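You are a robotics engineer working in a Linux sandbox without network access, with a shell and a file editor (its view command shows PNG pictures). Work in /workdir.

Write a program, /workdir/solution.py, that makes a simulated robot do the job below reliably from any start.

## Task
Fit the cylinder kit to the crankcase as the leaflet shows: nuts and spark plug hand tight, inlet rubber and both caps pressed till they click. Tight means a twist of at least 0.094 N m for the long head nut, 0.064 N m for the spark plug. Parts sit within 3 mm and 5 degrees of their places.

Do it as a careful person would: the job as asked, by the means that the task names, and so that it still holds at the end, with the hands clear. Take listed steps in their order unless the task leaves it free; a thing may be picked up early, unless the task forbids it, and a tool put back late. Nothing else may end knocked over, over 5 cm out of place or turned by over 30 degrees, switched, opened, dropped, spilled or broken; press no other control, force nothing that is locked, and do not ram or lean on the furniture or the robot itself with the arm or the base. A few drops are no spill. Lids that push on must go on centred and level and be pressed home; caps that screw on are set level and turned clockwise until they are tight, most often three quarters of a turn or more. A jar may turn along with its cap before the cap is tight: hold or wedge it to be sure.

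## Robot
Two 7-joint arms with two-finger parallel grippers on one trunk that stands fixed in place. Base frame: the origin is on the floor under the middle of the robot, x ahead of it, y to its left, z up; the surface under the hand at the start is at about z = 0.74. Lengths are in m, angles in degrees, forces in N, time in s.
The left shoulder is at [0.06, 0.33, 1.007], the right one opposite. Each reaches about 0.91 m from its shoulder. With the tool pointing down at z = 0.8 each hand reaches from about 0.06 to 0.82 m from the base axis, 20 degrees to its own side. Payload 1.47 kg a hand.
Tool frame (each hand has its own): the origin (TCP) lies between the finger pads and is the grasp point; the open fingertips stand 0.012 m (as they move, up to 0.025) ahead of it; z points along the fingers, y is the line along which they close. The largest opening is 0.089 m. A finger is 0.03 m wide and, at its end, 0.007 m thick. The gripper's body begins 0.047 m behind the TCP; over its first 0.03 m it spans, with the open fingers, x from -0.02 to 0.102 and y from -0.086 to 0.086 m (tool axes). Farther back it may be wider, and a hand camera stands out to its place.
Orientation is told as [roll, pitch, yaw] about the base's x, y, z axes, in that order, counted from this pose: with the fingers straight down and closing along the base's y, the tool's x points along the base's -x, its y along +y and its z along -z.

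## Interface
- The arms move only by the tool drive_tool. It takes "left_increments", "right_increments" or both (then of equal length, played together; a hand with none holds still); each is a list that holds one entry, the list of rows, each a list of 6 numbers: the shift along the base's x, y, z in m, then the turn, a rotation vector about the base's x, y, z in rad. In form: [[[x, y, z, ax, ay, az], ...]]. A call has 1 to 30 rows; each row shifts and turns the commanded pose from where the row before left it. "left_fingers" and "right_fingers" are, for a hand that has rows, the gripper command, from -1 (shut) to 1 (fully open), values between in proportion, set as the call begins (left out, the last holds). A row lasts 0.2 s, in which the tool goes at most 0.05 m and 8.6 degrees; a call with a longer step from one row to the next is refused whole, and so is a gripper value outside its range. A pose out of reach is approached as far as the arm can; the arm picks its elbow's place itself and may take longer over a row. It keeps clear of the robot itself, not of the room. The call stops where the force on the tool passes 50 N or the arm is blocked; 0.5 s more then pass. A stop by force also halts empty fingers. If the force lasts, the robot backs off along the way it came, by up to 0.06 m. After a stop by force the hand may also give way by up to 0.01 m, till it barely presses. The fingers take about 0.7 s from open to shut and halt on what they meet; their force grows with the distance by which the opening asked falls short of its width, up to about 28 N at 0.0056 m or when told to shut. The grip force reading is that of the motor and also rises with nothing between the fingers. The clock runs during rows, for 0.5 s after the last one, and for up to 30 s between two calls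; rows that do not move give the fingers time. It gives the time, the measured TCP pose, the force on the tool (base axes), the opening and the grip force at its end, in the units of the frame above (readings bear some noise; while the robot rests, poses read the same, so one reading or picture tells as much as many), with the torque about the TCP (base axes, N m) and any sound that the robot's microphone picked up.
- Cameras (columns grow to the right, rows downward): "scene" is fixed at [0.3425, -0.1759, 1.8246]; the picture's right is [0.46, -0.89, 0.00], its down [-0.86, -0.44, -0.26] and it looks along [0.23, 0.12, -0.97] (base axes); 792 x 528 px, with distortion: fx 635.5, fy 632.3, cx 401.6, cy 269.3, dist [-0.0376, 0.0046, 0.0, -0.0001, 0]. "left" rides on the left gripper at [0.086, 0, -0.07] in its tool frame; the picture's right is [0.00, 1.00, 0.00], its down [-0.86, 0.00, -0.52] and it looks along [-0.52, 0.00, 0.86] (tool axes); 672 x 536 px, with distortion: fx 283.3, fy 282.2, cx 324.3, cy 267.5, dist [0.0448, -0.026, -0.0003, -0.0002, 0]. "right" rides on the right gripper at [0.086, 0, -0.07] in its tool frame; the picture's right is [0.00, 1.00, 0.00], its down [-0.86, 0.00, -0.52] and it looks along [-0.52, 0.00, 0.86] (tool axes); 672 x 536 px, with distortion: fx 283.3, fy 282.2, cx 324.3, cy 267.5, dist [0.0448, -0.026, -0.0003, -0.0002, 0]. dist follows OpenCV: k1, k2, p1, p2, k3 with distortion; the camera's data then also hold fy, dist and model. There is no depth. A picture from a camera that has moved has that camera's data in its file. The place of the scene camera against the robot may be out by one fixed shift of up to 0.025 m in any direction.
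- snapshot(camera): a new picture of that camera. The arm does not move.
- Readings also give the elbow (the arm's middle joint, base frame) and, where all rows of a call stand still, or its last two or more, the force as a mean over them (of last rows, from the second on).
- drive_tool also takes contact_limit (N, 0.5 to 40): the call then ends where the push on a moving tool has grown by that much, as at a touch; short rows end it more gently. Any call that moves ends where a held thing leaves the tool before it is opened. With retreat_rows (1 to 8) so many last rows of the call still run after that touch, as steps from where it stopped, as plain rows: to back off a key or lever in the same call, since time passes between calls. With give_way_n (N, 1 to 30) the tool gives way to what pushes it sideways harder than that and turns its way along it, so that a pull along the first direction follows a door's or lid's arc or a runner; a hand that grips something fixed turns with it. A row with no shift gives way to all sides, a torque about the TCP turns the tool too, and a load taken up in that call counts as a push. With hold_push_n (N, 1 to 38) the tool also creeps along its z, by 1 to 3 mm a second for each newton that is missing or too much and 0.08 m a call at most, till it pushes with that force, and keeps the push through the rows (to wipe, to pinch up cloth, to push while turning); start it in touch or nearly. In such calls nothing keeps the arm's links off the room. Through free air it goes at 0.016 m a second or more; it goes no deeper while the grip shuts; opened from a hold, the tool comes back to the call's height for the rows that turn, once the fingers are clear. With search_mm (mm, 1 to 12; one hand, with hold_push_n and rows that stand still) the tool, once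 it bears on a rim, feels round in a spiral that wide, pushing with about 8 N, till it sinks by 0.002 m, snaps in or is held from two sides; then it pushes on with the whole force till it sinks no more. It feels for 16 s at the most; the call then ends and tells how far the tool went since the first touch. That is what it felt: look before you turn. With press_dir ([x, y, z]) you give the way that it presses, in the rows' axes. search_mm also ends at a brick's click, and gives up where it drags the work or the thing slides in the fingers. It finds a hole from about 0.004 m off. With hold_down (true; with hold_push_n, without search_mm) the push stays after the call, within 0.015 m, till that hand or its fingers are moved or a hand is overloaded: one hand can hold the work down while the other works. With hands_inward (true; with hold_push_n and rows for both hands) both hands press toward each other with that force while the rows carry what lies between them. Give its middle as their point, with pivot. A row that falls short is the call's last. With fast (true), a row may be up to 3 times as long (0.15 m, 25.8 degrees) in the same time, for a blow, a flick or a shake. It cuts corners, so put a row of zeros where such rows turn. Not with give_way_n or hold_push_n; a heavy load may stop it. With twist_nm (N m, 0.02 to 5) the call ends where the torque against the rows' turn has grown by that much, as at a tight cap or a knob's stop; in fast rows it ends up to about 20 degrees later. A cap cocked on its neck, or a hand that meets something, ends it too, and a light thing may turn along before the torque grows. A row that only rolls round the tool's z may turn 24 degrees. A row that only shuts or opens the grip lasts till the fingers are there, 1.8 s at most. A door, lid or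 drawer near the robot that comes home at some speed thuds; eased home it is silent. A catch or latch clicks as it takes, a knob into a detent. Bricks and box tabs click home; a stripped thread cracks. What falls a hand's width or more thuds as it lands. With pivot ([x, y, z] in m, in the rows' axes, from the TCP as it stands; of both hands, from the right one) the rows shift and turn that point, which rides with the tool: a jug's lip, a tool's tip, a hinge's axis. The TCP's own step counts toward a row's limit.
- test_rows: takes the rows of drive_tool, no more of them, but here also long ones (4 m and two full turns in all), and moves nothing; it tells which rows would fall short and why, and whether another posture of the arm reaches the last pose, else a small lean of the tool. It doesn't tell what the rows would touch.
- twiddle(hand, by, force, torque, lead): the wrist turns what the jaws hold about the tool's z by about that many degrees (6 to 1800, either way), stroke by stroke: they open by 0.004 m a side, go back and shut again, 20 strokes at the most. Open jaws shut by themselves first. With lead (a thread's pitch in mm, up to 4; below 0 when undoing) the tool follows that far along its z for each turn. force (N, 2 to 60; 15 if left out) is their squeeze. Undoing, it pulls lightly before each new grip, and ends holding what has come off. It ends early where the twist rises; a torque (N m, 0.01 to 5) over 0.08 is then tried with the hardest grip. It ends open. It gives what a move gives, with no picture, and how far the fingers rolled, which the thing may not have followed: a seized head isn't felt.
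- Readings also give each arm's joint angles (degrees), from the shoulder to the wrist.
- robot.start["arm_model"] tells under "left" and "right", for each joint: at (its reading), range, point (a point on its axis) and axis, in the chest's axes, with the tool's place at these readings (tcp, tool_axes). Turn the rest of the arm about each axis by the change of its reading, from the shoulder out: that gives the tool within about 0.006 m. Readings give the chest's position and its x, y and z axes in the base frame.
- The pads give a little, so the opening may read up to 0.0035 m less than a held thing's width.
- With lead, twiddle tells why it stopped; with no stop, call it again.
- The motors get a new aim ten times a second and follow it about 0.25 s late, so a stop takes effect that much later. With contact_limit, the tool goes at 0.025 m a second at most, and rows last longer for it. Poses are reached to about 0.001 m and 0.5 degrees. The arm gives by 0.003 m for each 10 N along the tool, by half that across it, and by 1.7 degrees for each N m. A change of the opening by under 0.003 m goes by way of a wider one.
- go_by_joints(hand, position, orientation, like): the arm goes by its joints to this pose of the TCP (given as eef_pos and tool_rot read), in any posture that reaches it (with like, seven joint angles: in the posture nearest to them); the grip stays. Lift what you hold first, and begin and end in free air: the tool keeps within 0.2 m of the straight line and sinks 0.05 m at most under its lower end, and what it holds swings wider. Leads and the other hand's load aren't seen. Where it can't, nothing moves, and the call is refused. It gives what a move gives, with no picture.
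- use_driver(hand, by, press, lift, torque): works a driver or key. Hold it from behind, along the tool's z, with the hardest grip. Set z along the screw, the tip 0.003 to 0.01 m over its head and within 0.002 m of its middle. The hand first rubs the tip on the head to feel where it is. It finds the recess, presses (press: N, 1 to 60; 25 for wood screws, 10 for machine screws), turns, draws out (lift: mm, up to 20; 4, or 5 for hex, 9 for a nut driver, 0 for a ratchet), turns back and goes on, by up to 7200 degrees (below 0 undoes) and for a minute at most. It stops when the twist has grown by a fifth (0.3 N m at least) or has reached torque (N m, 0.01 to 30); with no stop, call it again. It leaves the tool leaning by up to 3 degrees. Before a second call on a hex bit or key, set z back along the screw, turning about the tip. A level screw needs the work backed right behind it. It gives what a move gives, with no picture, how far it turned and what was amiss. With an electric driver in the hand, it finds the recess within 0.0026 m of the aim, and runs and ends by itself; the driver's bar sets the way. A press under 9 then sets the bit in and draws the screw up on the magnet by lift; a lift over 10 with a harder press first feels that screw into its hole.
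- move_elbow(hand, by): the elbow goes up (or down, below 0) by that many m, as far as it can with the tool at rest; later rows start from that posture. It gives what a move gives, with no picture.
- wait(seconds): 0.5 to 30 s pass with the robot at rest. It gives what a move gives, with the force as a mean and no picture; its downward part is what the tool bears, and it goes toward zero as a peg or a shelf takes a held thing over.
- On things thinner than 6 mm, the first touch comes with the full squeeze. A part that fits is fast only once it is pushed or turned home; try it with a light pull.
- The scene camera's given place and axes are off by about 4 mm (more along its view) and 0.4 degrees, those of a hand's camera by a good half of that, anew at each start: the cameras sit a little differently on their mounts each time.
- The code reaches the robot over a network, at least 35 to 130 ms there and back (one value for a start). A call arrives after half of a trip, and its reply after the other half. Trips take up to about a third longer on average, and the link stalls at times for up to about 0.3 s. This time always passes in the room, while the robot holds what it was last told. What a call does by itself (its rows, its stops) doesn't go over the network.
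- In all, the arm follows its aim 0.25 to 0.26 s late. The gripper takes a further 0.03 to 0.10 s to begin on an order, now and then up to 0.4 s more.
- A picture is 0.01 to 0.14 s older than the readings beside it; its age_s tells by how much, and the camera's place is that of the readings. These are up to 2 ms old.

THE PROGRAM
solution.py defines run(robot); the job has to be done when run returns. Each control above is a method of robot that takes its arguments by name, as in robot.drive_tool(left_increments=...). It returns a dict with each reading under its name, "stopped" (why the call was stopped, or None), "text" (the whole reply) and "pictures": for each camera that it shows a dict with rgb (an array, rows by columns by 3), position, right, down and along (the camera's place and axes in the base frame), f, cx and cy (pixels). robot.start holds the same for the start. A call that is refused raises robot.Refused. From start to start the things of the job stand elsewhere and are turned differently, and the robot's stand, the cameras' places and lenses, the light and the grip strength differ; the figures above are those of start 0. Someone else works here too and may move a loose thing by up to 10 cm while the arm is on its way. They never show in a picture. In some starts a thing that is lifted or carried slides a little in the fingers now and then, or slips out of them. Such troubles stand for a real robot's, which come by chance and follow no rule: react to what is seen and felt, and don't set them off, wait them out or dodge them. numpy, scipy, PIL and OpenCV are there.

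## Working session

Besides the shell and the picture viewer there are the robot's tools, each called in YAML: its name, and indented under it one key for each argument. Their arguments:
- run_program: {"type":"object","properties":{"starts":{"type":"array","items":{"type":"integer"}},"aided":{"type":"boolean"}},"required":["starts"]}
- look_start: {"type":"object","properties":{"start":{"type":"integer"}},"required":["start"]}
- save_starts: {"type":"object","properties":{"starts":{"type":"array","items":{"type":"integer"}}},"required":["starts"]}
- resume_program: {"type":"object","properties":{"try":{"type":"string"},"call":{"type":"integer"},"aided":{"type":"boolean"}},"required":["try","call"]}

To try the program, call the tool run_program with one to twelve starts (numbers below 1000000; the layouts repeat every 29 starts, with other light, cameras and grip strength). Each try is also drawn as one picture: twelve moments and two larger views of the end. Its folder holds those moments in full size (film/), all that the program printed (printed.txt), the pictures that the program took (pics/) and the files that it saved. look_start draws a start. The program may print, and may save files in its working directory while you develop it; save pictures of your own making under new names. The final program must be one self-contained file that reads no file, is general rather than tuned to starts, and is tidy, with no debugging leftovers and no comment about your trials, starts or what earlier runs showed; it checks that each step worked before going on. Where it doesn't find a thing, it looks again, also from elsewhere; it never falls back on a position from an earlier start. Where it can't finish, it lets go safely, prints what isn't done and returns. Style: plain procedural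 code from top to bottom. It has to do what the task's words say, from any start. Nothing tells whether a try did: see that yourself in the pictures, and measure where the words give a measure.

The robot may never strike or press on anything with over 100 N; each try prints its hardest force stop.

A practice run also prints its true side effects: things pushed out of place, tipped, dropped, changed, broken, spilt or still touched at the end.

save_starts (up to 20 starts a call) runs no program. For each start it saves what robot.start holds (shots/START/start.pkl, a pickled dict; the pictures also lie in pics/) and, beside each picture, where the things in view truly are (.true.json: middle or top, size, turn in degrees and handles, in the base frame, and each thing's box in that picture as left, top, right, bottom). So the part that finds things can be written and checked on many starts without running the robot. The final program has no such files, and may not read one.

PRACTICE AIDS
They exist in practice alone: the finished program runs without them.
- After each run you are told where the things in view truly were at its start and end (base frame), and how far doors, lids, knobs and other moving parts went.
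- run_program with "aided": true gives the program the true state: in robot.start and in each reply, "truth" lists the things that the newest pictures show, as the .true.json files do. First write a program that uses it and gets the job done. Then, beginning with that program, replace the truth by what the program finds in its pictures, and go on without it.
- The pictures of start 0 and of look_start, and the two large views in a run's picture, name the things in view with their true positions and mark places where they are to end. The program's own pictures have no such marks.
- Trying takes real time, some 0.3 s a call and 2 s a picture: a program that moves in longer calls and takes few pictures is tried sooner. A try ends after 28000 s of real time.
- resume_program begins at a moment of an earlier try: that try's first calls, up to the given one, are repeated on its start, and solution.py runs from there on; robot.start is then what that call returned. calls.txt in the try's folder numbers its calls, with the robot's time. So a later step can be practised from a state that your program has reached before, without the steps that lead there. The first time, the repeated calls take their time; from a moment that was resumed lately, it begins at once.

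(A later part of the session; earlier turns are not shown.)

```bash
cd /workdir && cat src/a_geom.py src/b_parts.py src/c_fit.py
```

```text
from collections import Counter
from contextlib import suppress
from functools import lru_cache, partial
from itertools import product, takewhile
from types import SimpleNamespace as Record

import cv2
import numpy as np
from scipy.linalg import block_diag, eigvalsh
from scipy.spatial.transform import Rotation

MM = 0.001
X, Y, Z = np.eye(3)


# ---------------------------------------------------------------- poses

def unit(v):
    return v / np.maximum(np.linalg.norm(v, axis=-1, keepdims=True), 1e-12)


def dot(a, b):
    return (a * b).sum(-1)


def turn(axis, degrees):
    return Rotation.from_rotvec(np.radians(degrees) * unit(np.asarray(axis, float))).as_matrix()


def pose(position=(0, 0, 0), axes=np.eye(3)):
    T = np.eye(4)
    T[:3, :3], T[:3, 3] = axes, position
    return T


def inverse(T):
    return pose(-T[:3, :3].T @ T[:3, 3], T[:3, :3].T)


def carry(T, points):
    return np.asarray(points) @ T[:3, :3].T + T[:3, 3]


def shifted(T, by):
    return pose(T[:3, 3] + by, T[:3, :3])


def nudged(T, step):
    """T shifted by step[:3] and turned about its origin by the rotation vector step[3:]."""
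    return pose(T[:3, 3] + step[:3], Rotation.from_rotvec(step[3:]).as_matrix() @ T[:3, :3])


def difference(T, start):
    """The step for which nudged(start, step) is T."""
    spin = Rotation.from_matrix(T[:3, :3] @ start[:3, :3].T).as_rotvec()
    return np.r_[T[:3, 3] - start[:3, 3], spin]


def angle(a, b):
    return np.degrees(np.arccos(np.clip(dot(unit(a), unit(b)), -1, 1)))


def heading(v):
    return np.degrees(np.arctan2(v[..., 1], v[..., 0]))


def wrap(degrees, period=360):
    return (degrees + period / 2) % period - period / 2


# ---------------------------------------------------------------- shapes (sizes in mm)
# A shape is a set of convex hulls, each with its planes and corners, and points along the edges.

def circle(diameter, x=0, y=0):
    n = 16 if diameter < 12 else 24 if diameter < 30 else 40
    a = 2 * np.pi * (np.arange(n) + 0.5) / n
    return diameter / (1 + np.cos(np.pi / n)) * np.c_[np.cos(a), np.sin(a)] + [x, y]


def hexagon(across_flats):
    a = np.radians(np.arange(0, 360, 60))
    return across_flats / np.sqrt(3) * np.c_[np.cos(a), np.sin(a)]


def oblong(length, width, x=0, y=0, corner=0):
    n = 5 if corner else 1
    a = np.radians((np.arange(4)[:, None] * 90 + np.linspace(0, 90, n)).ravel())
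    signs = np.repeat([[1, 1], [-1, 1], [-1, -1], [1, -1]], n, 0)
    return signs * [length / 2 - corner, width / 2 - corner] + corner * np.c_[np.cos(a), np.sin(a)] + [x, y]


def edge_points(a, b, n0, n1, sharp):
    """Points along the edges a-b, each with its direction and the normals of the faces that meet there."""
    counts = np.ceil(np.linalg.norm(b - a, axis=1) / (2.03 * MM)).astype(int)
    i = np.repeat(np.arange(len(a)), counts)
    along = (np.arange(len(i)) - (np.cumsum(counts) - counts)[i] + 0.5) / counts[i]
    return np.c_[a[i] + along[:, None] * (b - a)[i], unit(b - a)[i], n0[i], n1[i], sharp[i]]


def solid(*levels, creases=True):
    """A body through convex outlines, given as outline, height, outline, height... from below."""
    rings = MM * np.array([np.c_[o, np.full(len(o), z)] for o, z in zip(levels[::2], levels[1::2])])
    ahead = np.roll(rings, -1, 1)
    sides = unit(np.cross(ahead[1:] - rings[:-1], rings[1:] - ahead[:-1]))
    faces = np.concatenate([0 * sides[:1] - Z, sides, 0 * sides[:1] + Z])
    a, b, n0, n1 = (np.concatenate([u.reshape(-1, 3), v.reshape(-1, 3)]) for u, v in (
        (rings, rings[:-1]), (ahead, rings[1:]), (faces[:-1], sides), (faces[1:], np.roll(sides, 1, 1))))
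    layers = [(n, low, high) for n, low, high in zip(sides, rings, rings[1:]) if high[0, 2] > low[0, 2]]
    return Record(edges=edge_points(a, b, n0, n1, creases & (angle(n0, n1) > 40)),
                  hulls=[np.vstack([np.c_[n, dot(n, low)], [0, 0, -1, -low[0, 2]], [0, 0, 1, high[0, 2]]])
                         for n, low, high in layers],
                  corners=[np.vstack([low, high]) for _, low, high in layers])


def prism(outline, low, high, creases=True):
    return solid(outline, low, outline, high, creases=creases)


def turned(*profile, creases=True):
    """A round body, given as diameter, height, diameter, height... from below."""
    outline = circle(max(profile[::2])) / max(profile[::2])
    return solid(*[v if i % 2 else v * outline for i, v in enumerate(profile)], creases=creases)


def rim(outline, height, facing=1):
    """The edge of a hole in a face that looks up (or down)."""
    a = MM * np.c_[outline, np.full(len(outline), height)]
    n = 0 * a + facing * Z
    return Record(edges=edge_points(a, np.roll(a, -1, 0), n, n, np.ones(len(a))), hulls=[], corners=[])


def placed(shape, T):
    R, p = T[:3, :3], T[:3, 3]
    edges = shape.edges.copy()
    edges[:, :12] = (edges[:, :12].reshape(-1, 4, 3) @ R.T).reshape(-1, 12)
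    edges[:, :3] += p
    hulls = [np.c_[h[:, :3] @ R.T, h[:, 3] + h[:, :3] @ R.T @ p] for h in shape.hulls]
    return Record(edges=edges, hulls=hulls, corners=[carry(T, c) for c in shape.corners])


def joined(*shapes):
    return Record(edges=np.vstack([s.edges for s in shapes]), hulls=[h for s in shapes for h in s.hulls],
                  corners=[c for s in shapes for c in s.corners])


def hidden(points, eye, hulls, skin=0.2 * MM):
    """Which points one of the convex hulls hides from the eye."""
    if not hulls or not len(points):
        return np.zeros(len(points), bool)
    planes = np.vstack(hulls).astype(np.float32)
    starts = np.cumsum([0] + [len(h) for h in hulls[:-1]])
    here = planes[:, :3] @ points.T.astype(np.float32) - planes[:, 3:] + np.float32(skin)
    there = planes[:, :3] @ np.float32(eye)[:, None] - planes[:, 3:] + np.float32(skin)
    rise = there - here
    crossing = -here / np.where(rise == 0, np.float32(1e-12), rise)
    enter = np.maximum.reduceat(np.where(rise < 0, crossing, 0), starts)
    leave = np.minimum.reduceat(np.where(rise >= 0, crossing, 1), starts)
    return (enter < leave).any(0)
# ---------------------------------------------------------------- the kit (sizes in mm)

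TABLE, BOARD, DECK = 0.740, 0.749, 0.832
STUDS = [(23, 23), (-23, -23), (23, -23), (-23, 23)]      # the first two take the dowels
STUD_TOP, PORT_X, PORT_TOP = 93.6, 82, -16
SIDEWAYS = turn(X, 90)
DOWN = np.diag([-1.0, 1.0, -1.0])                         # the tool's axes with the fingers straight down


def fingertip(width):
    """How far the fingertips stand ahead of the TCP at that opening."""
    return np.sqrt(0.055 ** 2 - (width / 2 - 0.009) ** 2) - 0.030


def plain(shape):
    """The shape as something that only hides what lies behind it."""
    return Record(edges=shape.edges[:0], hulls=shape.hulls, corners=shape.corners)


def holes(diameter, height, facing=1):
    return [rim(circle(diameter, x, y), height, facing) for x, y in STUDS]


def washer_shape(outside, inside, height):
    return joined(prism(circle(outside), 0, height), rim(circle(inside), height), rim(circle(inside), 0, -1))


CRANKCASE = joined(
    prism(oblong(189, 139, 28), -92, -80), prism(oblong(72, 70.4, corner=6.4), -17, 0),
    rim(circle(47), 0), prism(circle(37.4), 3, 44), *[prism(circle(5.1, x, y), 0, STUD_TOP, False) for x, y in STUDS],
    prism(oblong(53.7, 44.1, PORT_X), -41, PORT_TOP), rim(oblong(27, 21, PORT_X), PORT_TOP),
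    plain(prism(oblong(78, 68), -80, -17)), plain(prism(oblong(76, 48, 72), -80, -26)),
    plain(placed(turned(58, 0, 58, 56), pose([0, 0, -46 * MM], SIDEWAYS))),
    plain(placed(turned(20, -62, 20, 64), pose([0, 0, -46 * MM], SIDEWAYS))))

BARREL = joined(
    prism(oblong(89.6, 83.8, corner=11.6), 15, 66), plain(prism(oblong(56, 56), 5, 16)), prism(oblong(61, 61, corner=4), 0, 7),
    prism(circle(45.3), -15, 0), prism(circle(44.6), 66, 68.5), rim(circle(40.2), 68.5),
    *holes(9.4, 66), *holes(9.6, 0, -1),
    placed(joined(turned(30.5, 20, 30.5, 56, 33.5, 56, 33.5, 61), rim(circle(21.5), 61)), pose([0, 0, 27.5 * MM], SIDEWAYS)))

HEAD = joined(
    prism(oblong(89.4, 83.4, corner=11.6), 0, 14), prism(circle(25.8), 14, 25.6), rim(circle(15.3), 25.6), *holes(7.6, 14),
    *[prism(oblong(2.2, length, side * x), 14, 25.5) for side in (1, -1) for x, length in ((35, 71.3), (42.4, 61.3))],
    *[prism(oblong(2.2, 23.5, x, y), 14, 25.5) for x in (-11, -3.7, 3.7, 11) for y in (-28.8, 28.8)])

LEFT_BOARD = joined(
    prism(oblong(280, 220), -9, 0), prism(oblong(22, 28, 105, 62), 0, 8), prism(oblong(32, 36, 43, 62), 0, 26),
    prism(circle(38, 45, -45), 0, 10), *[prism(circle(4.4, -108, y), 0, 5) for y in (40, 78)],
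    *[plain(prism(oblong(4, 28, x, 63), 0, 7.5)) for x in (-58, -12)],
    *[plain(prism(oblong(4, 52, x, -51), 0, 7.5)) for x in (-112, -58)])

RIGHT_BOARD = joined(
    prism(oblong(280, 220), -9, 0), *[prism(oblong(70, 4, 75, y), 0, 6) for y in (12, 78)],
    prism(oblong(23, 23, -5, -70), 0, 14), prism(circle(10.4, 60, -70), 0, 12),
    *[prism(circle(4.3, -62, y), 0, 7) for y in (78, 36, -6, -48)],
    *[plain(prism(circle(6, -108, y), 0, 12)) for y in (78, 36, -6, -48)])

HOLDERS = {'base gasket': [('left board', -85, -51)], 'head gasket': [('left board', -35, 63)],
           'washer': [('right board', -108, y) for y in (78, 36, -6, -48)]}      # they lie 8 mm over the board

LEAFLET = joined(placed(prism(oblong(3, 420, 1.5), 2, 302), pose([0, 0, 3.5 * MM], turn(Y, 30))),
                 plain(prism(oblong(160, 420, 85), 0, 4)))


def hold(width, height, pitches=(0,), pad=0, aside=0, spins=(0,), cost=0, grazes=False):
    """Ways to hold a part across that width. The point of the fingertips' edge that is pad from its middle lies
    at that height of the part and aside of its axis, while the tool leans by a pitch, one way or the other.
    grazes: the fingertips slide on what the part lies on."""
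    found = []
    for spin, pitch, side in product(spins, pitches, (1, -1)):
        if side > 0 or pitch or pad or aside:
            axes = turn(Y, -side * pitch) @ DOWN
            tcp = np.array([-side * aside, 0, height]) * MM - axes @ [side * pad * MM, 0, fingertip(width * MM)]
            found.append(Record(tool=pose(axes=turn(Z, spin)) @ pose(tcp, axes), width=width * MM, cost=cost,
                                straight=not (pitch or pad or aside), grazes=grazes))
    return found


def graze(width):
    """Ways to hold a thin part that lies flat: only the corners of the pads get down far enough."""
    return hold(width, 0.8, (25, 38), 15.2, cost=4, grazes=True)


def kind(shape, colour, size, symmetry, rests, *holds, count=1, filled=0.7):
    """symmetry: the turn about its axis after which it looks the same. rests: how else than upright it may lie.
    filled: how much of its outline shows its colour."""
    return Record(shape=shape, colour=colour, size=size * MM, symmetry=symmetry, rests=[np.eye(3), *rests],
                  holds=sum(holds, []), count=count, filled=filled)


ROUND, LYING, ON_FLAT = 15, turn(Y, 90), turn(Y, 90) @ turn(Z, 30)
KINDS = {
    'dowel': kind(
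        washer_shape(9, 6.2, 15.6), 'brass', 10, ROUND, [LYING],
        hold(9, 7, (0, 15, 30, 45), 7), count=2, filled=0.4),
    'base gasket': kind(
        joined(prism(oblong(61, 61, corner=3), 0, 1.5), rim(circle(47.2), 1.5), *holes(10.1, 1.5)), 'mint', 66, 90, [],
        hold(61, -3), hold(61, -2.5, (15, 30, 45), 6, 12), graze(61), filled=0.2),
    'barrel': kind(
        BARREL, 'steel', 80, 360, [LYING],
        hold(83.8, 45, spins=(0, 180)), hold(83.8, 46, (15, 30), spins=(0, 180)),
        hold(83.8, 42, (35, 45, 55), 0, 12, (0, 180))),
    'head gasket': kind(
        washer_shape(55, 45.8, 1.5), 'copper', 60, ROUND, [],
        hold(55, -2), hold(55, -2, (15, 30), 9), graze(55), filled=0.25),
    'head': kind(
        HEAD, 'steel', 80, 180, [],
        hold(25.8, 16, spins=[90]), hold(25.8, 18.5, (15, 30), 9, spins=[90]), hold(83.4, 7, (0, 15, 30, 45), 7, cost=1)),
    'washer': kind(
        washer_shape(14.8, 7.2, 1.6), 'steel', 15, ROUND, [],
        hold(14.8, -2.2, (30, 40), 12), hold(14.8, -1.5, cost=2), graze(14.8), count=4),
    'nut': kind(
        joined(prism(circle(13), 0, 9), prism(hexagon(13), 9, 26.7), rim(circle(6.5), 0, -1)), 'zinc', 15, 60, [ON_FLAT],
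        hold(13, 14.5), hold(13, 14, (15, 30, 45), 7), hold(15, 14.5, spins=[30], cost=2), count=4),
    'spark plug': kind(
        joined(prism(circle(13.5), 0, 12.5), prism(hexagon(20.9), 12.5, 22.7),
               turned(18, 22.7, 16, 27.5, 12, 27.5, 12, 54.5, 8.3, 56.6, 6.3, 56.6, 6.3, 63.8)), 'steel', 24, 60, [ON_FLAT],
        hold(12, 35, spins=(0, 15, 30, 45)), hold(12, 38, (15, 35, 55), spins=(0, 30))),
    'plug cap': kind(
        turned(20.7, 0, 20.7, 29.5, 17.7, 33.3, 17.7, 43, 9.8, 49.8), 'red', 22, ROUND, [LYING],
        hold(20.7, 12), hold(20.7, 17, (15, 35, 55))),
    'reed block': kind(
        joined(prism(oblong(46, 38), 0, 7.5), rim(oblong(19.2, 13), 7.5),
               solid(oblong(25, 3.3), -24.5, oblong(26, 20), -3.5, oblong(26, 20), 0)),
        'black', 40, 180, [turn(X, 54.7), turn(Y, 66.8)],
        hold(38, 1.5, [0], 0, 10), hold(38, 0, (15, 30, 45), 7, 5), hold(46, 1.5, spins=[90], cost=1)),
    'inlet rubber': kind(
        joined(prism(oblong(46, 37.5), 0, 3.4), turned(29.2, 3.4, 29.2, 31.9, 26.2, 33.4), rim(circle(21.2), 33.4),
               prism(circle(29.6), 11, 18.2), prism(oblong(18, 12), -6.8, 0)),
        'black', 40, 180, [turn(X, 28), turn(Y, 26), turn(X, 98), turn(Y, 106)],
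        hold(29.2, 12, spins=range(0, 180, 15)), hold(29.2, 14, (15, 35, 55), 4, spins=range(0, 180, 30))),
    'inlet cap': kind(
        prism(circle(34.6), 0, 11.9), 'yellow', 34, ROUND, [],
        hold(34.6, 3), hold(34.6, 4, (15, 30), 10)),
}


def step(name, x, y, seat, entry, drop=0, guide=None, thread=None, clicks=0, push=5, play=0, proud=0):
    """Where a part goes on the crankcase. entry: the height of the part at which it may first touch.
    drop: how far it may be left to slide home. guide: the part that it must be in line with, if not the crankcase.
    thread: pitch, twist and the height at which it takes. clicks: how many parts have clicked once it has.
    push: the force with which it is put in. play: how far aside it may be when it is let go, if nothing guides it yet.
    proud: how high it may stay out of the fingers' reach between the studs, for the barrel to press it home."""
    return Record(name=name, seat=pose(np.array([x, y, seat]) * MM), entry=(entry - seat) * MM, drop=drop * MM,
                  guide=guide, thread=thread, clicks=clicks, push=push, play=play * MM, proud=proud * MM)


STEPS = [*[step('dowel', x, y, -6, STUD_TOP, 70, push=3, proud=7) for x, y in STUDS[:2]],
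         step('base gasket', 0, 0, 0, STUD_TOP, 45, push=3, play=0.5, proud=14),
         step('barrel', 0, 0, 1.8, STUD_TOP, push=6),
         step('head gasket', 0, 0, 68, STUD_TOP, 8, 'barrel', push=3, play=0.4),
         step('head', 0, 0, 70, STUD_TOP, push=6),
         *[step('washer', x, y, 84, STUD_TOP, 16, push=2) for x, y in STUDS],
         *[step('nut', x, y, 85.4, STUD_TOP, thread=Record(pitch=1, twist=0.15, start=5.9 * MM), push=3) for x, y in STUDS],
         step('spark plug', 0, 0, 84.6, 95.6, 0, 'head', Record(pitch=1.25, twist=0.12, start=9.1 * MM), push=3),
         step('plug cap', 0, 0, 119.5, 148.4, 0, 'head', clicks=1, push=8),
         step('reed block', PORT_X, 0, PORT_TOP, PORT_TOP + 24.5, 6, push=4),
         step('inlet rubber', PORT_X, 0, -7.4, -1.5, clicks=2, push=5),
         step('inlet cap', PORT_X, 0, 16.4, 26, clicks=3, push=3)]
# ---------------------------------------------------------------- pictures

CAMERA_MOUNT = pose([0.086, 0, -0.07], turn(Y, -31.16) @ turn(Z, 90))
MOUNT_ERROR = {'left': np.eye(4), 'right': np.eye(4)}


def make_view(picture, hand):
    rgb = picture['rgb'].astype(np.float32)
    smooth, light = cv2.GaussianBlur(rgb, (0, 0), 0.7), cv2.GaussianBlur(rgb, (0, 0), 5) + 20
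    slopes = [cv2.Scharr(smooth, cv2.CV_32F, dx, 1 - dx, scale=1 / 32) / light for dx in (1, 0)]
    axes = Rotation.from_matrix(np.array([picture[k] for k in ('right', 'down', 'along')]).T).as_matrix()
    return Record(hand=hand, rgb=rgb, slopes=slopes, given=pose(picture['position'], axes),
                  focal=np.array([picture['f'], picture['fy']]), centre=np.array([picture['cx'], picture['cy']]),
                  dist=np.array(picture['dist']))


def camera(view):
    return view.given @ MOUNT_ERROR[view.hand]


def pixels(view, points):
    """Where points, given in the camera's own axes, fall in the picture."""
    x, y = (points[..., i] / np.maximum(points[..., 2], 0.01) for i in (0, 1))
    k1, k2, p1, p2, k3 = view.dist
    r2 = np.minimum(x * x + y * y, 2.6)
    gain = 1 + r2 * (k1 + r2 * (k2 + r2 * k3))
    return view.centre + view.focal * np.stack([x * gain + 2 * p1 * x * y + p2 * (r2 + 2 * x * x),
                                                y * gain + 2 * p2 * x * y + p1 * (r2 + 2 * y * y)], -1)


def project(view, points):
    return pixels(view, carry(inverse(camera(view)), points))


def sight_lines(view, uv):
    K = np.array([[view.focal[0], 0, view.centre[0]], [0, view.focal[1], view.centre[1]], [0, 0, 1]])
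    xy = cv2.undistortPoints(np.reshape(uv, (-1, 1, 2)).astype(float), K, view.dist)[:, 0]
    return unit(np.c_[xy, np.ones(len(xy))]) @ camera(view)[:3, :3].T


def in_picture(view, uv, margin=4):
    return ((uv > margin) & (uv < np.array(view.rgb.shape[1::-1]) - 1 - margin)).all(-1)


def sample(image, uv):
    uv = uv.astype(np.float32)
    return cv2.remap(image, uv[..., 0], uv[..., 1], cv2.INTER_LINEAR, borderMode=cv2.BORDER_REPLICATE)


def visible_edges(shape, T, view, screens=(), most=700):
    """Row numbers of the shape's edge points that show in the view."""
    eye = camera(view)[:3, 3]
    own_eye = carry(inverse(T), eye)
    e = shape.edges
    sight = own_eye - e[:, :3]
    front0, front1 = dot(sight, e[:, 6:9]) > 0, dot(sight, e[:, 9:12]) > 0
    rows = np.flatnonzero((front0 != front1) | (front0 & (e[:, 12] > 0)))
    rows = rows[np.abs(dot(unit(sight[rows]), e[rows, 3:6])) < 0.985]
    rows = rows[in_picture(view, project(view, carry(T, e[rows, :3])))]
    if len(rows) > most:
        rows = rows[np.random.default_rng(0).permutation(len(rows))[:most]]
    rows = rows[~hidden(e[rows, :3], own_eye, shape.hulls)]
    return rows[~hidden(carry(T, e[rows, :3]), eye, [*view.gripper.hulls, *screens])]


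def match_edges(view, edges, T, spread):
    """For each edge point: its place before the camera, its normal in the picture,
    how many pixels along that normal the best edge lies, and how well that one fits."""
    seen = inverse(camera(view)) @ T
    points = carry(seen, edges[:, :3])
    uv = pixels(view, points)
    along = unit(pixels(view, points + 0.1 * MM * edges[:, 3:6] @ seen[:3, :3].T) - uv)
    normal = np.c_[-along[:, 1], along[:, 0]]
    reach = int(2.5 * spread + 2)
    steps = np.arange(-reach, reach + 1.0)
    gx, gy = (sample(s, uv[:, None] + steps[:, None] * normal[:, None]) for s in view.slopes)
    nx, ny = normal.T.astype(np.float32)[:, :, None, None]
    across, aside = gx * nx + gy * ny, gx * ny - gy * nx
    strength, slant = (np.sqrt(np.einsum('ijk,ijk->ij', g, g)) for g in (across, aside))
    before, middle, after = strength[:, :-2], strength[:, 1:-1], strength[:, 2:]
    offset = steps[1:-1] + 0.5 * (before - after) / np.minimum(before + after - 2 * middle, -1e-6)
    clear = np.maximum(middle - 1.5 * slant[:, 1:-1], 0) * (middle >= before) * (middle > after)
    merit = clear ** 2 / (clear ** 2 + 0.04 ** 2) * np.exp(-0.5 * (offset / spread) ** 2)
    best = np.arange(len(edges)), merit.argmax(1)
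    return points, normal, np.where(merit[best] > 0, offset[best], 0), merit[best]


def fit(shape, T, views, slack, spreads=(4, 3, 2, 1.5, 1, 1, 1), screens=(), axes=np.eye(3), calibrate=False, most=700):
    """Moves the shape from T until its edges lie on those in the views. slack is how far it may plausibly
    go along and about each of the axes (mm, degrees). Gives the pose, as score the share of
    the edges found (for the direction in which it is least), and as evidence how many more than by chance."""
    start, hand = T, views[0].hand
    slack = np.reshape([slack, (3, 3, 3, 0.4, 0.4, 0.4)][:1 + calibrate], (-1, 2, 3)) * [[MM], [np.radians(1)]]
    stiffness = block_diag(*[axes / s ** 2 @ axes.T for s in slack.reshape(-1, 3)])
    for i, spread in enumerate(spreads):
        if i % 3 == 0:
            shown = [shape.edges[visible_edges(shape, T, v, screens, most)] for v in views]
        H, evidence, found, sought = stiffness.copy(), 0, np.zeros((2, 2)), 4 * np.eye(2)
        g = -H @ np.r_[difference(T, start), difference(MOUNT_ERROR[hand], np.eye(4)) if calibrate else []]
        for view, edges in zip(views, shown):
            if len(edges):
                points, normal, offset, merit = match_edges(view, edges, T, spread)
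                pull = normal * view.focal / points[:, 2:]
                pull = np.c_[pull, -dot(pull, points[:, :2]) / points[:, 2]]
                world = pull @ camera(view)[:3, :3].T
                J = np.c_[world, np.cross(edges[:, :3] @ T[:3, :3].T, world)]
                if calibrate:
                    J = np.c_[J, -pull, -np.cross(points, pull)]
                weighted = J.T * merit / (2 + spread ** 2)
                H += weighted @ J
                g += weighted @ offset
                evidence += (merit - 0.25).sum()
                across = unit(world[:, :2])
                found, sought = found + across.T * merit @ across, sought + across.T @ across
        step = np.linalg.solve(H, g)
        T = nudged(T, step[:6])
        if calibrate:
            MOUNT_ERROR[hand] = nudged(MOUNT_ERROR[hand], step[6:])
    return Record(T=T, score=eigvalsh(found, sought)[0], evidence=evidence)
```

```bash
cd /workdir && cat src/d_arm.py src/e_find.py
```

```text
# ---------------------------------------------------------------- the arms

ROBOT = Record(link=None, now=None, clicks=0)                  # clicks: how many parts were heard to snap home and not to pop out
SIDE, OTHER = {'left': 1, 'right': -1}, {'left': 'right', 'right': 'left'}
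SHOULDER = {hand: np.array([0.06, side * 0.33, 1.007]) for hand, side in SIDE.items()}
UPPER_ARM, FOREARM = 0.2977, 0.3512
STILL, WIDE = [np.zeros(6)], 0.089


class Trouble(Exception):
    """A step went wrong and has to be tried anew."""


class Refusal(Trouble):
    """The robot would not do a call."""


def listen(reply):
    heard = reply['text'].partition('heard:')[2].split('\n')[0]
    ROBOT.clicks += heard.count('snap') + heard.count('click') - heard.count('pop')
    return reply


def call(control, **arguments):
    try:
        ROBOT.now = listen(getattr(ROBOT.link, control)(**arguments))
    except ROBOT.link.Refused as reason:
        raise Refusal(reason) from None
    if 'left the tool' in (ROBOT.now['stopped'] or ''):
        raise Trouble('the part slipped from the fingers')
    return ROBOT.now


def tool(hand):
    spin = Rotation.from_euler('xyz', ROBOT.now[hand + '_tool_rot'], degrees=True)
    return pose(ROBOT.now[hand + '_eef_pos'], spin.as_matrix() @ DOWN)


def opening(hand):
    return ROBOT.now[hand + '_width']


def force(hand):
    return np.array(ROBOT.now[hand + '_wrist_force'])


def gripper_boxes(width):
    """The hand as boxes in the tool's frame (lowest and highest corner): fingers, links, body, camera, wrist."""
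    w, tip = width / 2 / MM, fingertip(width) / MM
    side = [(-15.7, w, tip - 43, 15.7, w + 6.7, tip), (-10.5, w, tip - 45, 10.5, w + 13, tip - 8),
            (-15, min(w, 0.7 * w + 2), -50, 15, w + 20, tip - 42), (-9, w + 10, tip - 70, 9, w + 32, tip - 46),
            (-9, w + 25, tip - 92, 9, min(w + 52, 87), tip - 54)]
    sides = [box for x0, y0, z0, x1, y1, z1 in side for box in ((x0, y0, z0, x1, y1, z1), (x0, -y1, z0, x1, -y0, z1))]
    body = [(-21, -53, -60, 21, 53, -47), (-28, -53, -75, 28, 53, -57), (-37, -53, -160, 37, 53, -72),
            (-56, -20, -119, -30, 20, -78), (35, -6, -125, 80, 6, -85), (73, -15, -80, 100, 15, -61),
            (80, -15, -98, 110, 15, -75), (-48, -48, -300, 48, 48, -150)]
    return MM * np.array(sides + body).reshape(-1, 2, 3)


def gripper_shape(T, width, margin=1.0 * MM):
    """What the hand hides from its own camera."""
    boxes = gripper_boxes(width)[:12] + [[-margin], [margin]]
    normals = np.vstack([T[:3, :3].T, -T[:3, :3].T])
    return Record(hulls=[np.c_[normals, np.r_[high, -low] + normals @ T[:3, 3]] for low, high in boxes],
                  corners=list(carry(T, box_corners(boxes))))


def box_corners(boxes):
    return boxes[:, np.indices((2, 2, 2)).reshape(3, 8).T, range(3)]


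def posture(hand, T):
    """The arm with its elbow up and the tool at T: joint angles, stretch, elbow and wrist."""
    x, z = T[..., :3, 0], T[..., :3, 2]
    flange = T[..., :3, 3] - 0.247 * z - SHOULDER[hand]
    fore = unit(flange * [1, 1, 0])
    for _ in range(12):
        aside = unit(fore - dot(fore, z)[..., None] * z)
        wrist = flange - 0.076 * aside
        stretch, out = np.linalg.norm(wrist, axis=-1), unit(wrist * [1, 1, 0])
        slope, d = np.arctan2(wrist[..., 2], dot(wrist, out)), np.clip(stretch, 0.06, 0.6487)
        upper = slope + np.arccos((UPPER_ARM ** 2 + d ** 2 - FOREARM ** 2) / (2 * UPPER_ARM * d))
        lower = slope - np.arccos((FOREARM ** 2 + d ** 2 - UPPER_ARM ** 2) / (2 * FOREARM * d)) - np.radians(12.75)
        fore = np.cos(lower)[..., None] * out + np.sin(lower)[..., None] * Z
    elbow = UPPER_ARM * (np.cos(upper)[..., None] * out + np.sin(upper)[..., None] * Z)
    upper = upper + np.radians(10.16)
    hinge, knuckle, s = np.cross(Z, out), unit(np.cross(fore, z)), -SIDE[hand]
    joints = [s * np.arctan2(out[..., 1], out[..., 0]), np.pi / 2 - upper, 0 * upper, upper - lower,
              s * np.arctan2(dot(np.cross(hinge, knuckle), fore), dot(hinge, knuckle)),
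              np.arccos(np.clip(dot(fore, z), -1, 1)), s * np.arctan2(dot(np.cross(aside, x), z), dot(aside, x))]
    return np.degrees(np.stack(joints, -1)), stretch, elbow + SHOULDER[hand], wrist + SHOULDER[hand]


def drive(hand, rows, width=None, **options):
    """Plays rows of steps; gives why the robot stopped, or None."""
    if width is not None:
        options[hand + '_fingers'] = float(np.clip(width / 0.0445 - 1, -1, 1))
    for i in range(0, len(rows), 30):
        options[hand + '_increments'] = [[[float(v) for v in row] for row in rows[i:i + 30]]]
        if call('drive_tool', **options)['stopped']:
            break
    return ROBOT.now['stopped']


def steps_between(start, end, pace=0.04):
    step = difference(end, start)
    n = int(max(np.linalg.norm(step[:3]) / pace, np.linalg.norm(step[3:]) / np.radians(8.2))) + 1
    return [step / n] * n


def glide(hand, T, pace=0.04, **options):
    return drive(hand, steps_between(tool(hand), T, pace) + 2 * STILL, **options)


def set_fingers(hand, width):
    return drive(hand, 3 * STILL, width)


def jump(hand, T):
    """Goes to T joint by joint, into the posture with the elbow up."""
    spin = Rotation.from_matrix(T[:3, :3] @ DOWN).as_euler('xyz', degrees=True)
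    try:
        call('go_by_joints', hand=hand, position=T[:3, 3].tolist(), orientation=spin.tolist(),
             like=posture(hand, T)[0].tolist())
    except Refusal:
        return False
    return not ROBOT.now['stopped']


def photograph(hand):
    view = make_view(listen(ROBOT.link.snapshot(camera=hand))['pictures'][hand], hand)
    view.given = tool(hand) @ CAMERA_MOUNT
    view.gripper = gripper_shape(tool(hand), opening(hand))
    return view
# ---------------------------------------------------------------- finding things

# Ranges of log(red/green), log(blue/green) and log(green), counted from the colour of the table.
COLOURS = {
    'green': (-0.07, 0.10, -0.10, 0.09, -9, 9), 'blue': (-0.2, 0.17, 0.22, 9, -9, 9),
    'mint': (-0.25, -0.05, -0.14, 0.0, -0.3, 9), 'copper': (0.47, 0.85, -0.6, -0.08, -9, 9),
    'brass': (0.03, 0.62, -1.5, -0.27, -9, 9), 'zinc': (-0.03, 0.43, -0.48, -0.08, -9, 9),
    'red': (0.85, 9, -9, 9, -9, 9), 'yellow': (0.3, 0.85, -9, -0.6, -0.4, 9),
    'black': (0.14, 0.40, 0.03, 0.32, -9, 0.0), 'grey': (0.14, 0.43, -0.08, 0.26, -9, 9)}
TINTS = {'left': 0, 'right': 0}
CELL = 3 * MM
GRID = np.stack(np.meshgrid(np.arange(0.15, 1.05, CELL), np.arange(-0.85, 0.75, CELL), indexing='ij'), -1)
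LEVEL, FREE = (3, 3, 0.3, 0.2, 0.2, 8), (3, 3, 3, 6, 6, 8)      # slack of a fit

# fixtures: the crankcase, boards and leaflet. loose and fitted: the parts. mistaken: what a closer look did not
# bear out. table: its edges. lost: the hand and the place at which a part last went missing.
WORLD = Record(fixtures={}, loose=[], fitted=[], mistaken=[], table=None, lost=None)
LOAD = {'left': None, 'right': None}                            # what each hand holds: the part and its pose in the tool


def thing(name, shape, T, score=1.0):
    return Record(name=name, shape=shape, T=T, score=score, body=placed(shape, T), relief=None, views=[])


def everything(*skip):
    return [item for item in (*WORLD.fixtures.values(), *WORLD.loose, *WORLD.fitted) if all(item is not s for s in skip)]


def middle(item):
    corners = np.vstack(item.body.corners)
    return (corners.min(0) + corners.max(0)) / 2


def uncovered(view, shapes):
    """1 for the pixels that none of the shapes covers."""
    mask = np.ones(view.rgb.shape[:2], np.float32)
    for corners in (c for shape in shapes for c in shape.corners):
        cv2.fillConvexPoly(mask, cv2.convexHull(project(view, corners).clip(-2000, 2000).astype(np.int32)), 0)
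    return mask


def prepare(view):
    """Adds to the view its colours and the run of its edges, and counts its colours toward the camera's tint."""
    r, g, b = np.moveaxis(np.log(cv2.GaussianBlur(view.rgb, (0, 0), 0.8) + 3), -1, 0)
    view.tones, view.colours = np.dstack([r - g, b - g, g]), {}
    view.free = cv2.erode(uncovered(view, [view.gripper]), np.ones((11, 11)))
    u, w, _ = view.tones[(view.free > 0) & (g > 3.5)][::7].T
    TINTS[view.hand] += np.histogram2d(u, w, 100, [[-0.6, 0.4]] * 2)[0]
    gx, gy = view.slopes
    run = np.dstack([dot(gx, gx) - dot(gy, gy), 2 * dot(gx, gy)])
    size = np.hypot(run[..., 0], run[..., 1])
    view.busy = size / (size + 0.05 ** 2)
    view.run = cv2.GaussianBlur(run * (view.free / (size + 0.05 ** 2))[..., None], (0, 0), 1.5)
    return view


def table_tone(hand):
    """The table's colour in that hand's camera: the commonest one that has the boards' colour beside it."""
    counts = np.sqrt(cv2.GaussianBlur(TINTS[hand], (0, 0), 1.5))
    both = counts[:55, :65] * counts[28:83, 7:72]
    return -0.595 + 0.01 * np.array(np.unravel_index(both.argmax(), both.shape))


def coloured(view, colour):
    """1 for the pixels that have that colour."""
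    if colour not in view.colours:
        table = [] if colour == 'green' else view.tones[..., 2][coloured(view, 'green') * view.free > 0]
        tone = np.r_[table_tone(view.hand), np.median(table) if len(table) > 5000 else 4.6]
        limits = COLOURS['grey' if colour == 'steel' else colour] + tone.repeat(2)
        view.colours[colour] = cv2.inRange(view.tones, limits[::2], limits[1::2])
    return view.colours[colour] / np.float32(255)


def ground_plan(views, colour, height, masks=None):
    """For each cell of GRID, the share of the views that see that colour there, at that height. Near views count more."""
    rough = np.dstack([GRID[::10, ::10], np.full(GRID[::10, ::10].shape[:2], height)])
    index = np.stack(np.indices(GRID.shape[:2])[::-1], -1) / 10
    total = 0
    for view, mask in zip(views, masks or [v.free for v in views]):
        nearness = np.minimum(0.35 / np.linalg.norm(rough - camera(view)[:3, 3], axis=-1), 1) ** 4
        there = sample(np.dstack([project(view, rough), nearness]).astype(np.float32), index)
        shown = coloured(view, colour) * (view.busy if colour == 'steel' else 1)
        total = total + there[..., 2:] * cv2.remap(np.dstack([shown * mask, mask]), there[..., :2], None, cv2.INTER_LINEAR)
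    return total[..., 0] / (total[..., 1] + 0.15)


def peaks(answer, apart, most, least):
    """The highest cells of the answer, some way apart."""
    answer, found = answer.copy(), []
    while len(found) < most and answer.max() > least:
        i, j = np.unravel_index(answer.argmax(), answer.shape)
        found.append((i, j))
        cv2.circle(answer, (int(j), int(i)), int(apart / CELL), -1.0, -1)
    return found


def rectangles(plan, length, width, yaws, most=1, open_back=False):
    """Poses of rectangles (sizes in mm) that stand out of the plan."""
    reach = int(np.hypot(length, width) * MM / 2 / CELL) + 8
    answers = []
    for yaw in yaws:
        offsets = (np.stack(np.indices((2 * reach + 1,) * 2), -1) - reach) * CELL / MM @ turn(Z, yaw)[:2, :2]
        out = (np.abs(offsets) - [length / 2, width / 2]).max(-1)
        counted = offsets[..., 0] < (0 if open_back else np.inf)
        inside, outside = (out < 0) & (out > -25) & counted, (out > 0) & (out < 15) & counted
        answers.append(cv2.filter2D(plan, -1, np.float32(inside / inside.sum() - outside / outside.sum())))
    return [pose([*GRID[cell], 0], turn(Z, yaws[np.array([a[cell] for a in answers]).argmax()]))
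            for cell in peaks(np.max(answers, 0), 0.8 * width * MM, most, 0.1)]


def best_views(views, point, screens=(), most=4):
    """The nearest views in which the point shows."""
    ranked = []
    for view in views:
        eye, uv = camera(view)[:3, 3], project(view, point)
        if (dot(point - eye, camera(view)[:3, 2]) > 0 and in_picture(view, uv, 12) and view.free[int(uv[1]), int(uv[0])]
                and not hidden(point[None], eye, screens)[0]):
            ranked.append((np.linalg.norm(point - eye), len(ranked), view))
    return [view for _, _, view in sorted(ranked)[:most]]


def fit_fixture(name, shape, guesses, views):
    fits = [fit(shape, T, views, (8, 8, 0.3, 0.1, 0.1, 5), (8, 8, 6, 4, 3, 2, 1.5, 1, 1), most=300) for T in guesses]
    best = max(fits, key=lambda f: f.evidence)
    return thing(name, shape, best.T, best.score)


def find_crankcase(views):
    plates = rectangles(ground_plan(views, 'blue', TABLE + 0.012), 189, 139, range(0, 180, 4))
    guesses = [T @ pose([0, 0, DECK], turn(Z, yaw)) @ pose([-0.028, 0, 0]) for T in plates for yaw in (0, 180)]
    found = fit_fixture('crankcase', CRANKCASE, guesses, views) if guesses else None
    return found if found and found.score > 0.18 else None


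def find_surroundings(views):
    """Enters the table's edges, the boards and the leaflet in WORLD."""
    green = ground_plan(views, 'green', TABLE)
    green = cv2.morphologyEx(np.uint8(green > 0.5), cv2.MORPH_OPEN, np.ones((5, 5)))
    xs, ys = GRID[green.sum(1) > 50, 0, 0], GRID[0, green.sum(0) > 40, 1]
    WORLD.table = Record(front=xs.min(), right=ys.min(), left=ys.max())
    inside = (GRID[..., 0] > xs.min()) & (GRID[..., 1] > ys.min()) & (GRID[..., 1] < ys.max())
    grey = ground_plan(views, 'grey', BOARD) * inside
    back = GRID[..., 0] > xs.min() + 0.35
    printed = (grey + ground_plan(views, 'blue', BOARD) - green) * back
    for T in rectangles(printed, 80, 420, range(-45, 46, 3), open_back=True):
        WORLD.fixtures['leaflet'] = fit_fixture('leaflet', LEAFLET, [T @ pose([-0.041, 0, TABLE])], views)
    boards = sorted(rectangles(grey * (GRID[..., 0] < xs.min() + 0.42), 280, 220, range(-45, 46, 3), 2), key=lambda T: -T[1, 3])
    for T, name, shape in zip(boards, ('left board', 'right board'), (LEFT_BOARD, RIGHT_BOARD)):
        WORLD.fixtures[name] = fit_fixture(name, shape, [shifted(T, BOARD * Z)], views)


def standing(skip=None):
    """The things that may hide others."""
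    return [item for item in everything(skip) if not item.name.endswith('board')]


def screens_for(point, skip=None):
    """The hulls of the other things that may stand between a camera and the point."""
    return [hull for item in standing(skip) for hull, corners in zip(item.body.hulls, item.body.corners)
            if corners[:, 2].max() > point[2] - 0.03 and np.linalg.norm(corners.mean(0) - point) < 0.2]


def resting(shape, axes, spot):
    """The pose in which the shape, so turned, stands with its middle on the spot."""
    corners = np.vstack(shape.corners) @ axes.T
    low, high = corners.min(0), corners.max(0)
    return pose(spot - [*(low + high)[:2] / 2, low[2]], axes)


def rough_poses(kind, spot, views, screens, most=3):
    """Poses near the spot in which the part's edges run best with those in the views."""
    reach, pace = 6 * MM + kind.size * 0.3, 1.8 * MM + kind.size / 70
    steps = np.arange(-reach, reach + MM, pace)
    offsets = np.array(list(product(steps, steps, (0, BOARD - TABLE, 17 * MM))))
    ranked = []
    for i, rest in enumerate(kind.rests):
        period = 360 if i else min(kind.symmetry, 180)
        for yaw in np.arange(0, period, 7.5 if kind.size > 0.05 and period > ROUND else 15):
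            T = resting(kind.shape, turn(Z, yaw) @ rest, np.r_[spot, TABLE])
            total, count = np.zeros(len(offsets)), 20
            for view in views:
                edges = kind.shape.edges[visible_edges(kind.shape, shifted(T, 9 * MM * Z), view, screens, 90)]
                if len(edges):
                    points = carry(T, edges[:, :3])
                    uv = project(view, points)
                    u, v = unit(project(view, points + 0.1 * MM * edges[:, 3:6] @ T[:3, :3].T) - uv).T
                    moves = project(view, points.mean(0) + offsets) - project(view, points.mean(0))
                    total += np.einsum('ijk,jk->i', sample(view.run, uv + moves[:, None]), np.c_[v * v - u * u, -2 * u * v])
                    count += len(edges)
            ranked.append((-total.max() / count, len(ranked), shifted(T, offsets[total.argmax()])))
    return [T for _, _, T in sorted(ranked)[:most]]


def colour_share(item, views):
    """How much of what the views show of the part has its colour."""
    shown = area = 1e-6
    for view in views:
        mask = (1 - uncovered(view, [item.body])) * view.free
        shown, area = shown + (mask * coloured(view, KINDS[item.name].colour)).sum(), area + mask.sum()
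    return shown / area


def best_fit(shape, guesses, views, screens):
    return max((fit(shape, T, views, FREE, (3, 2, 2, 1.5, 1, 1), screens) for T in guesses), key=lambda f: f.evidence)


def polished(name, found, views, screens):
    """Tries whether the part fits better leaning a little, or turned by quarters."""
    kind = KINDS[name]
    centre = pose(np.vstack(kind.shape.corners).mean(0) * Z)
    for turns in ([turn(axis, 11) for axis in (X, Y, -X, -Y)], [turn(Z, a) for a in range(90, kind.symmetry, 90)]) * 2:
        guesses = [found.T] + [found.T @ centre @ pose(axes=R) @ inverse(centre) for R in turns]
        found = best_fit(kind.shape, guesses, views, screens)
    return found


def unexplained(view):
    """1 for the pixels that show the table, a board or the crankcase's plate and nothing that is known to stand there."""
    table, eye = WORLD.table, camera(view)[:3, 3]
    flat = ('left board', 'right board', 'crankcase')
    mask = view.free * uncovered(view, [Record(corners=item.body.corners[item.name in flat:]) for item in everything()])
    for board in (item for item in everything() if item.name.endswith('board')):
        for uv in project(view, board.body.edges[:, :3]).clip(-50, 2000):
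            cv2.circle(mask, (int(uv[0]), int(uv[1])), 3, 0, -1)
    uv = np.stack(np.indices(mask[::8, ::8].shape)[::-1], -1) * 8 + 4
    sights = sight_lines(view, uv).reshape(*uv.shape[:2], 3)
    x, y, _ = np.moveaxis(eye + sights * (TABLE - eye[2]) / np.minimum(sights[..., 2:], -0.01), -1, 0)
    inside = (x > table.front - 0.04) & (x < table.front + 0.6) & (y > table.right + 0.02) & (y < table.left + 0.05)
    return mask * cv2.resize(np.float32(inside), mask.shape[::-1])


def on_table(points):
    table, x, y = WORLD.table, points[..., 0], points[..., 1]
    return (x > table.front - 0.01) & (x < table.front + 0.53) & (y > table.right + 0.03) & (y < table.left + 0.02)


def seeds(name, views, masks, most):
    """The spots of the table that look most like the part."""
    kind = KINDS[name]
    height = np.ptp(np.vstack(kind.shape.corners)[:, 2])
    plan = np.max([ground_plan(views, kind.colour, TABLE + 5 * MM + share * height, masks) for share in (0.25, 0.7)], 0)
    width = kind.size / CELL
    answer = (cv2.GaussianBlur(plan, (0, 0), width / 4) - 0.7 * cv2.GaussianBlur(plan, (0, 0), width / 1.5)) * on_table(GRID)
    return [np.r_[GRID[cell], BOARD + height / 2] for cell in peaks(answer, 0.7 * kind.size + 6 * MM, most, 0.05)]


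def grounded(shape, T):
    """The pose, lifted if the shape would dip into the table or a board."""
    dips = np.array([TABLE, BOARD]) - carry(T, np.vstack(shape.corners))[:, 2].min()
    return shifted(T, dips[(dips > 0) & (dips < 4 * MM)].sum() * Z)


def rated(name, found, views):
    """The fit as a thing, whose score also tells how well its colour agrees."""
    item = thing(name, KINDS[name].shape, grounded(KINDS[name].shape, found.T))
    item.score = found.score * min(colour_share(item, views) / KINDS[name].filled, 1) * on_table(middle(item))
    return item


def candidate(name, point, views):
    """The part as it fits best near the point, or None."""
    kind, screens = KINDS[name], screens_for(point)
    near = best_views(views, point, screens)
    if not near:
        return None
    found = best_fit(kind.shape, rough_poses(kind, point[:2], near, screens), near, screens)
    if kind.size > 0.03 and found.score > 0.12:
        found = polished(name, found, near, screens)
    return rated(name, found, near)


def on_holders(name, views):
    """The part as it fits on each of the holders that the boards have for it."""
    for board, x, y in HOLDERS.get(name, []):
        if board in WORLD.fixtures:
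            T = WORLD.fixtures[board].T @ pose([x * MM, y * MM, 8 * MM])
            screens = screens_for(T[:3, 3])
            near = best_views(views, T[:3, 3], screens)
            if near:
                yield rated(name, fit(KINDS[name].shape, T, near, LEVEL, (2, 2, 1.5, 1, 1), screens), near)


def overlapping(a, b):
    apart = np.linalg.norm((middle(a) - middle(b))[:2])
    return (apart < 0.3 * (KINDS[a.name].size + KINDS[b.name].size) + 3 * MM
            or any((hull[:, :3] @ middle(a) - hull[:, 3]).max() < 2 * MM for hull in b.body.hulls))


def missing(name):
    held = [load.item for load in LOAD.values() if load]
    return KINDS[name].count - sum(item.name == name for item in WORLD.loose + WORLD.fitted + held)


def accept(found):
    """Enters the best of the parts found in WORLD, as far as they are missing."""
    for item in sorted(filter(None, found), key=lambda item: -item.score):
        clash = any(overlapping(item, other) for other in WORLD.loose + [o for o in WORLD.mistaken if o.name == item.name])
        if item.score > 0.16 and missing(item.name) and not clash:
            WORLD.loose.append(item)


def find_parts(views):
    """Searches the views for the parts that are missing, the most telling ones first."""
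    for group in (('plug cap', 'inlet cap'), ('reed block', 'inlet rubber'), ('barrel', 'head'),
                  ('head gasket', 'base gasket', 'washer'), ('nut', 'dowel'), ('spark plug',)):
        accept([item for name in group if missing(name) for item in on_holders(name, views)])
        names = [name for name in group if missing(name)]
        masks = [unexplained(view) for view in views if names]
        accept([candidate(name, point, views) for name in names
                for point in seeds(name, views, masks, missing(name) + (7 if KINDS[name].size < 0.03 else 3))])
```

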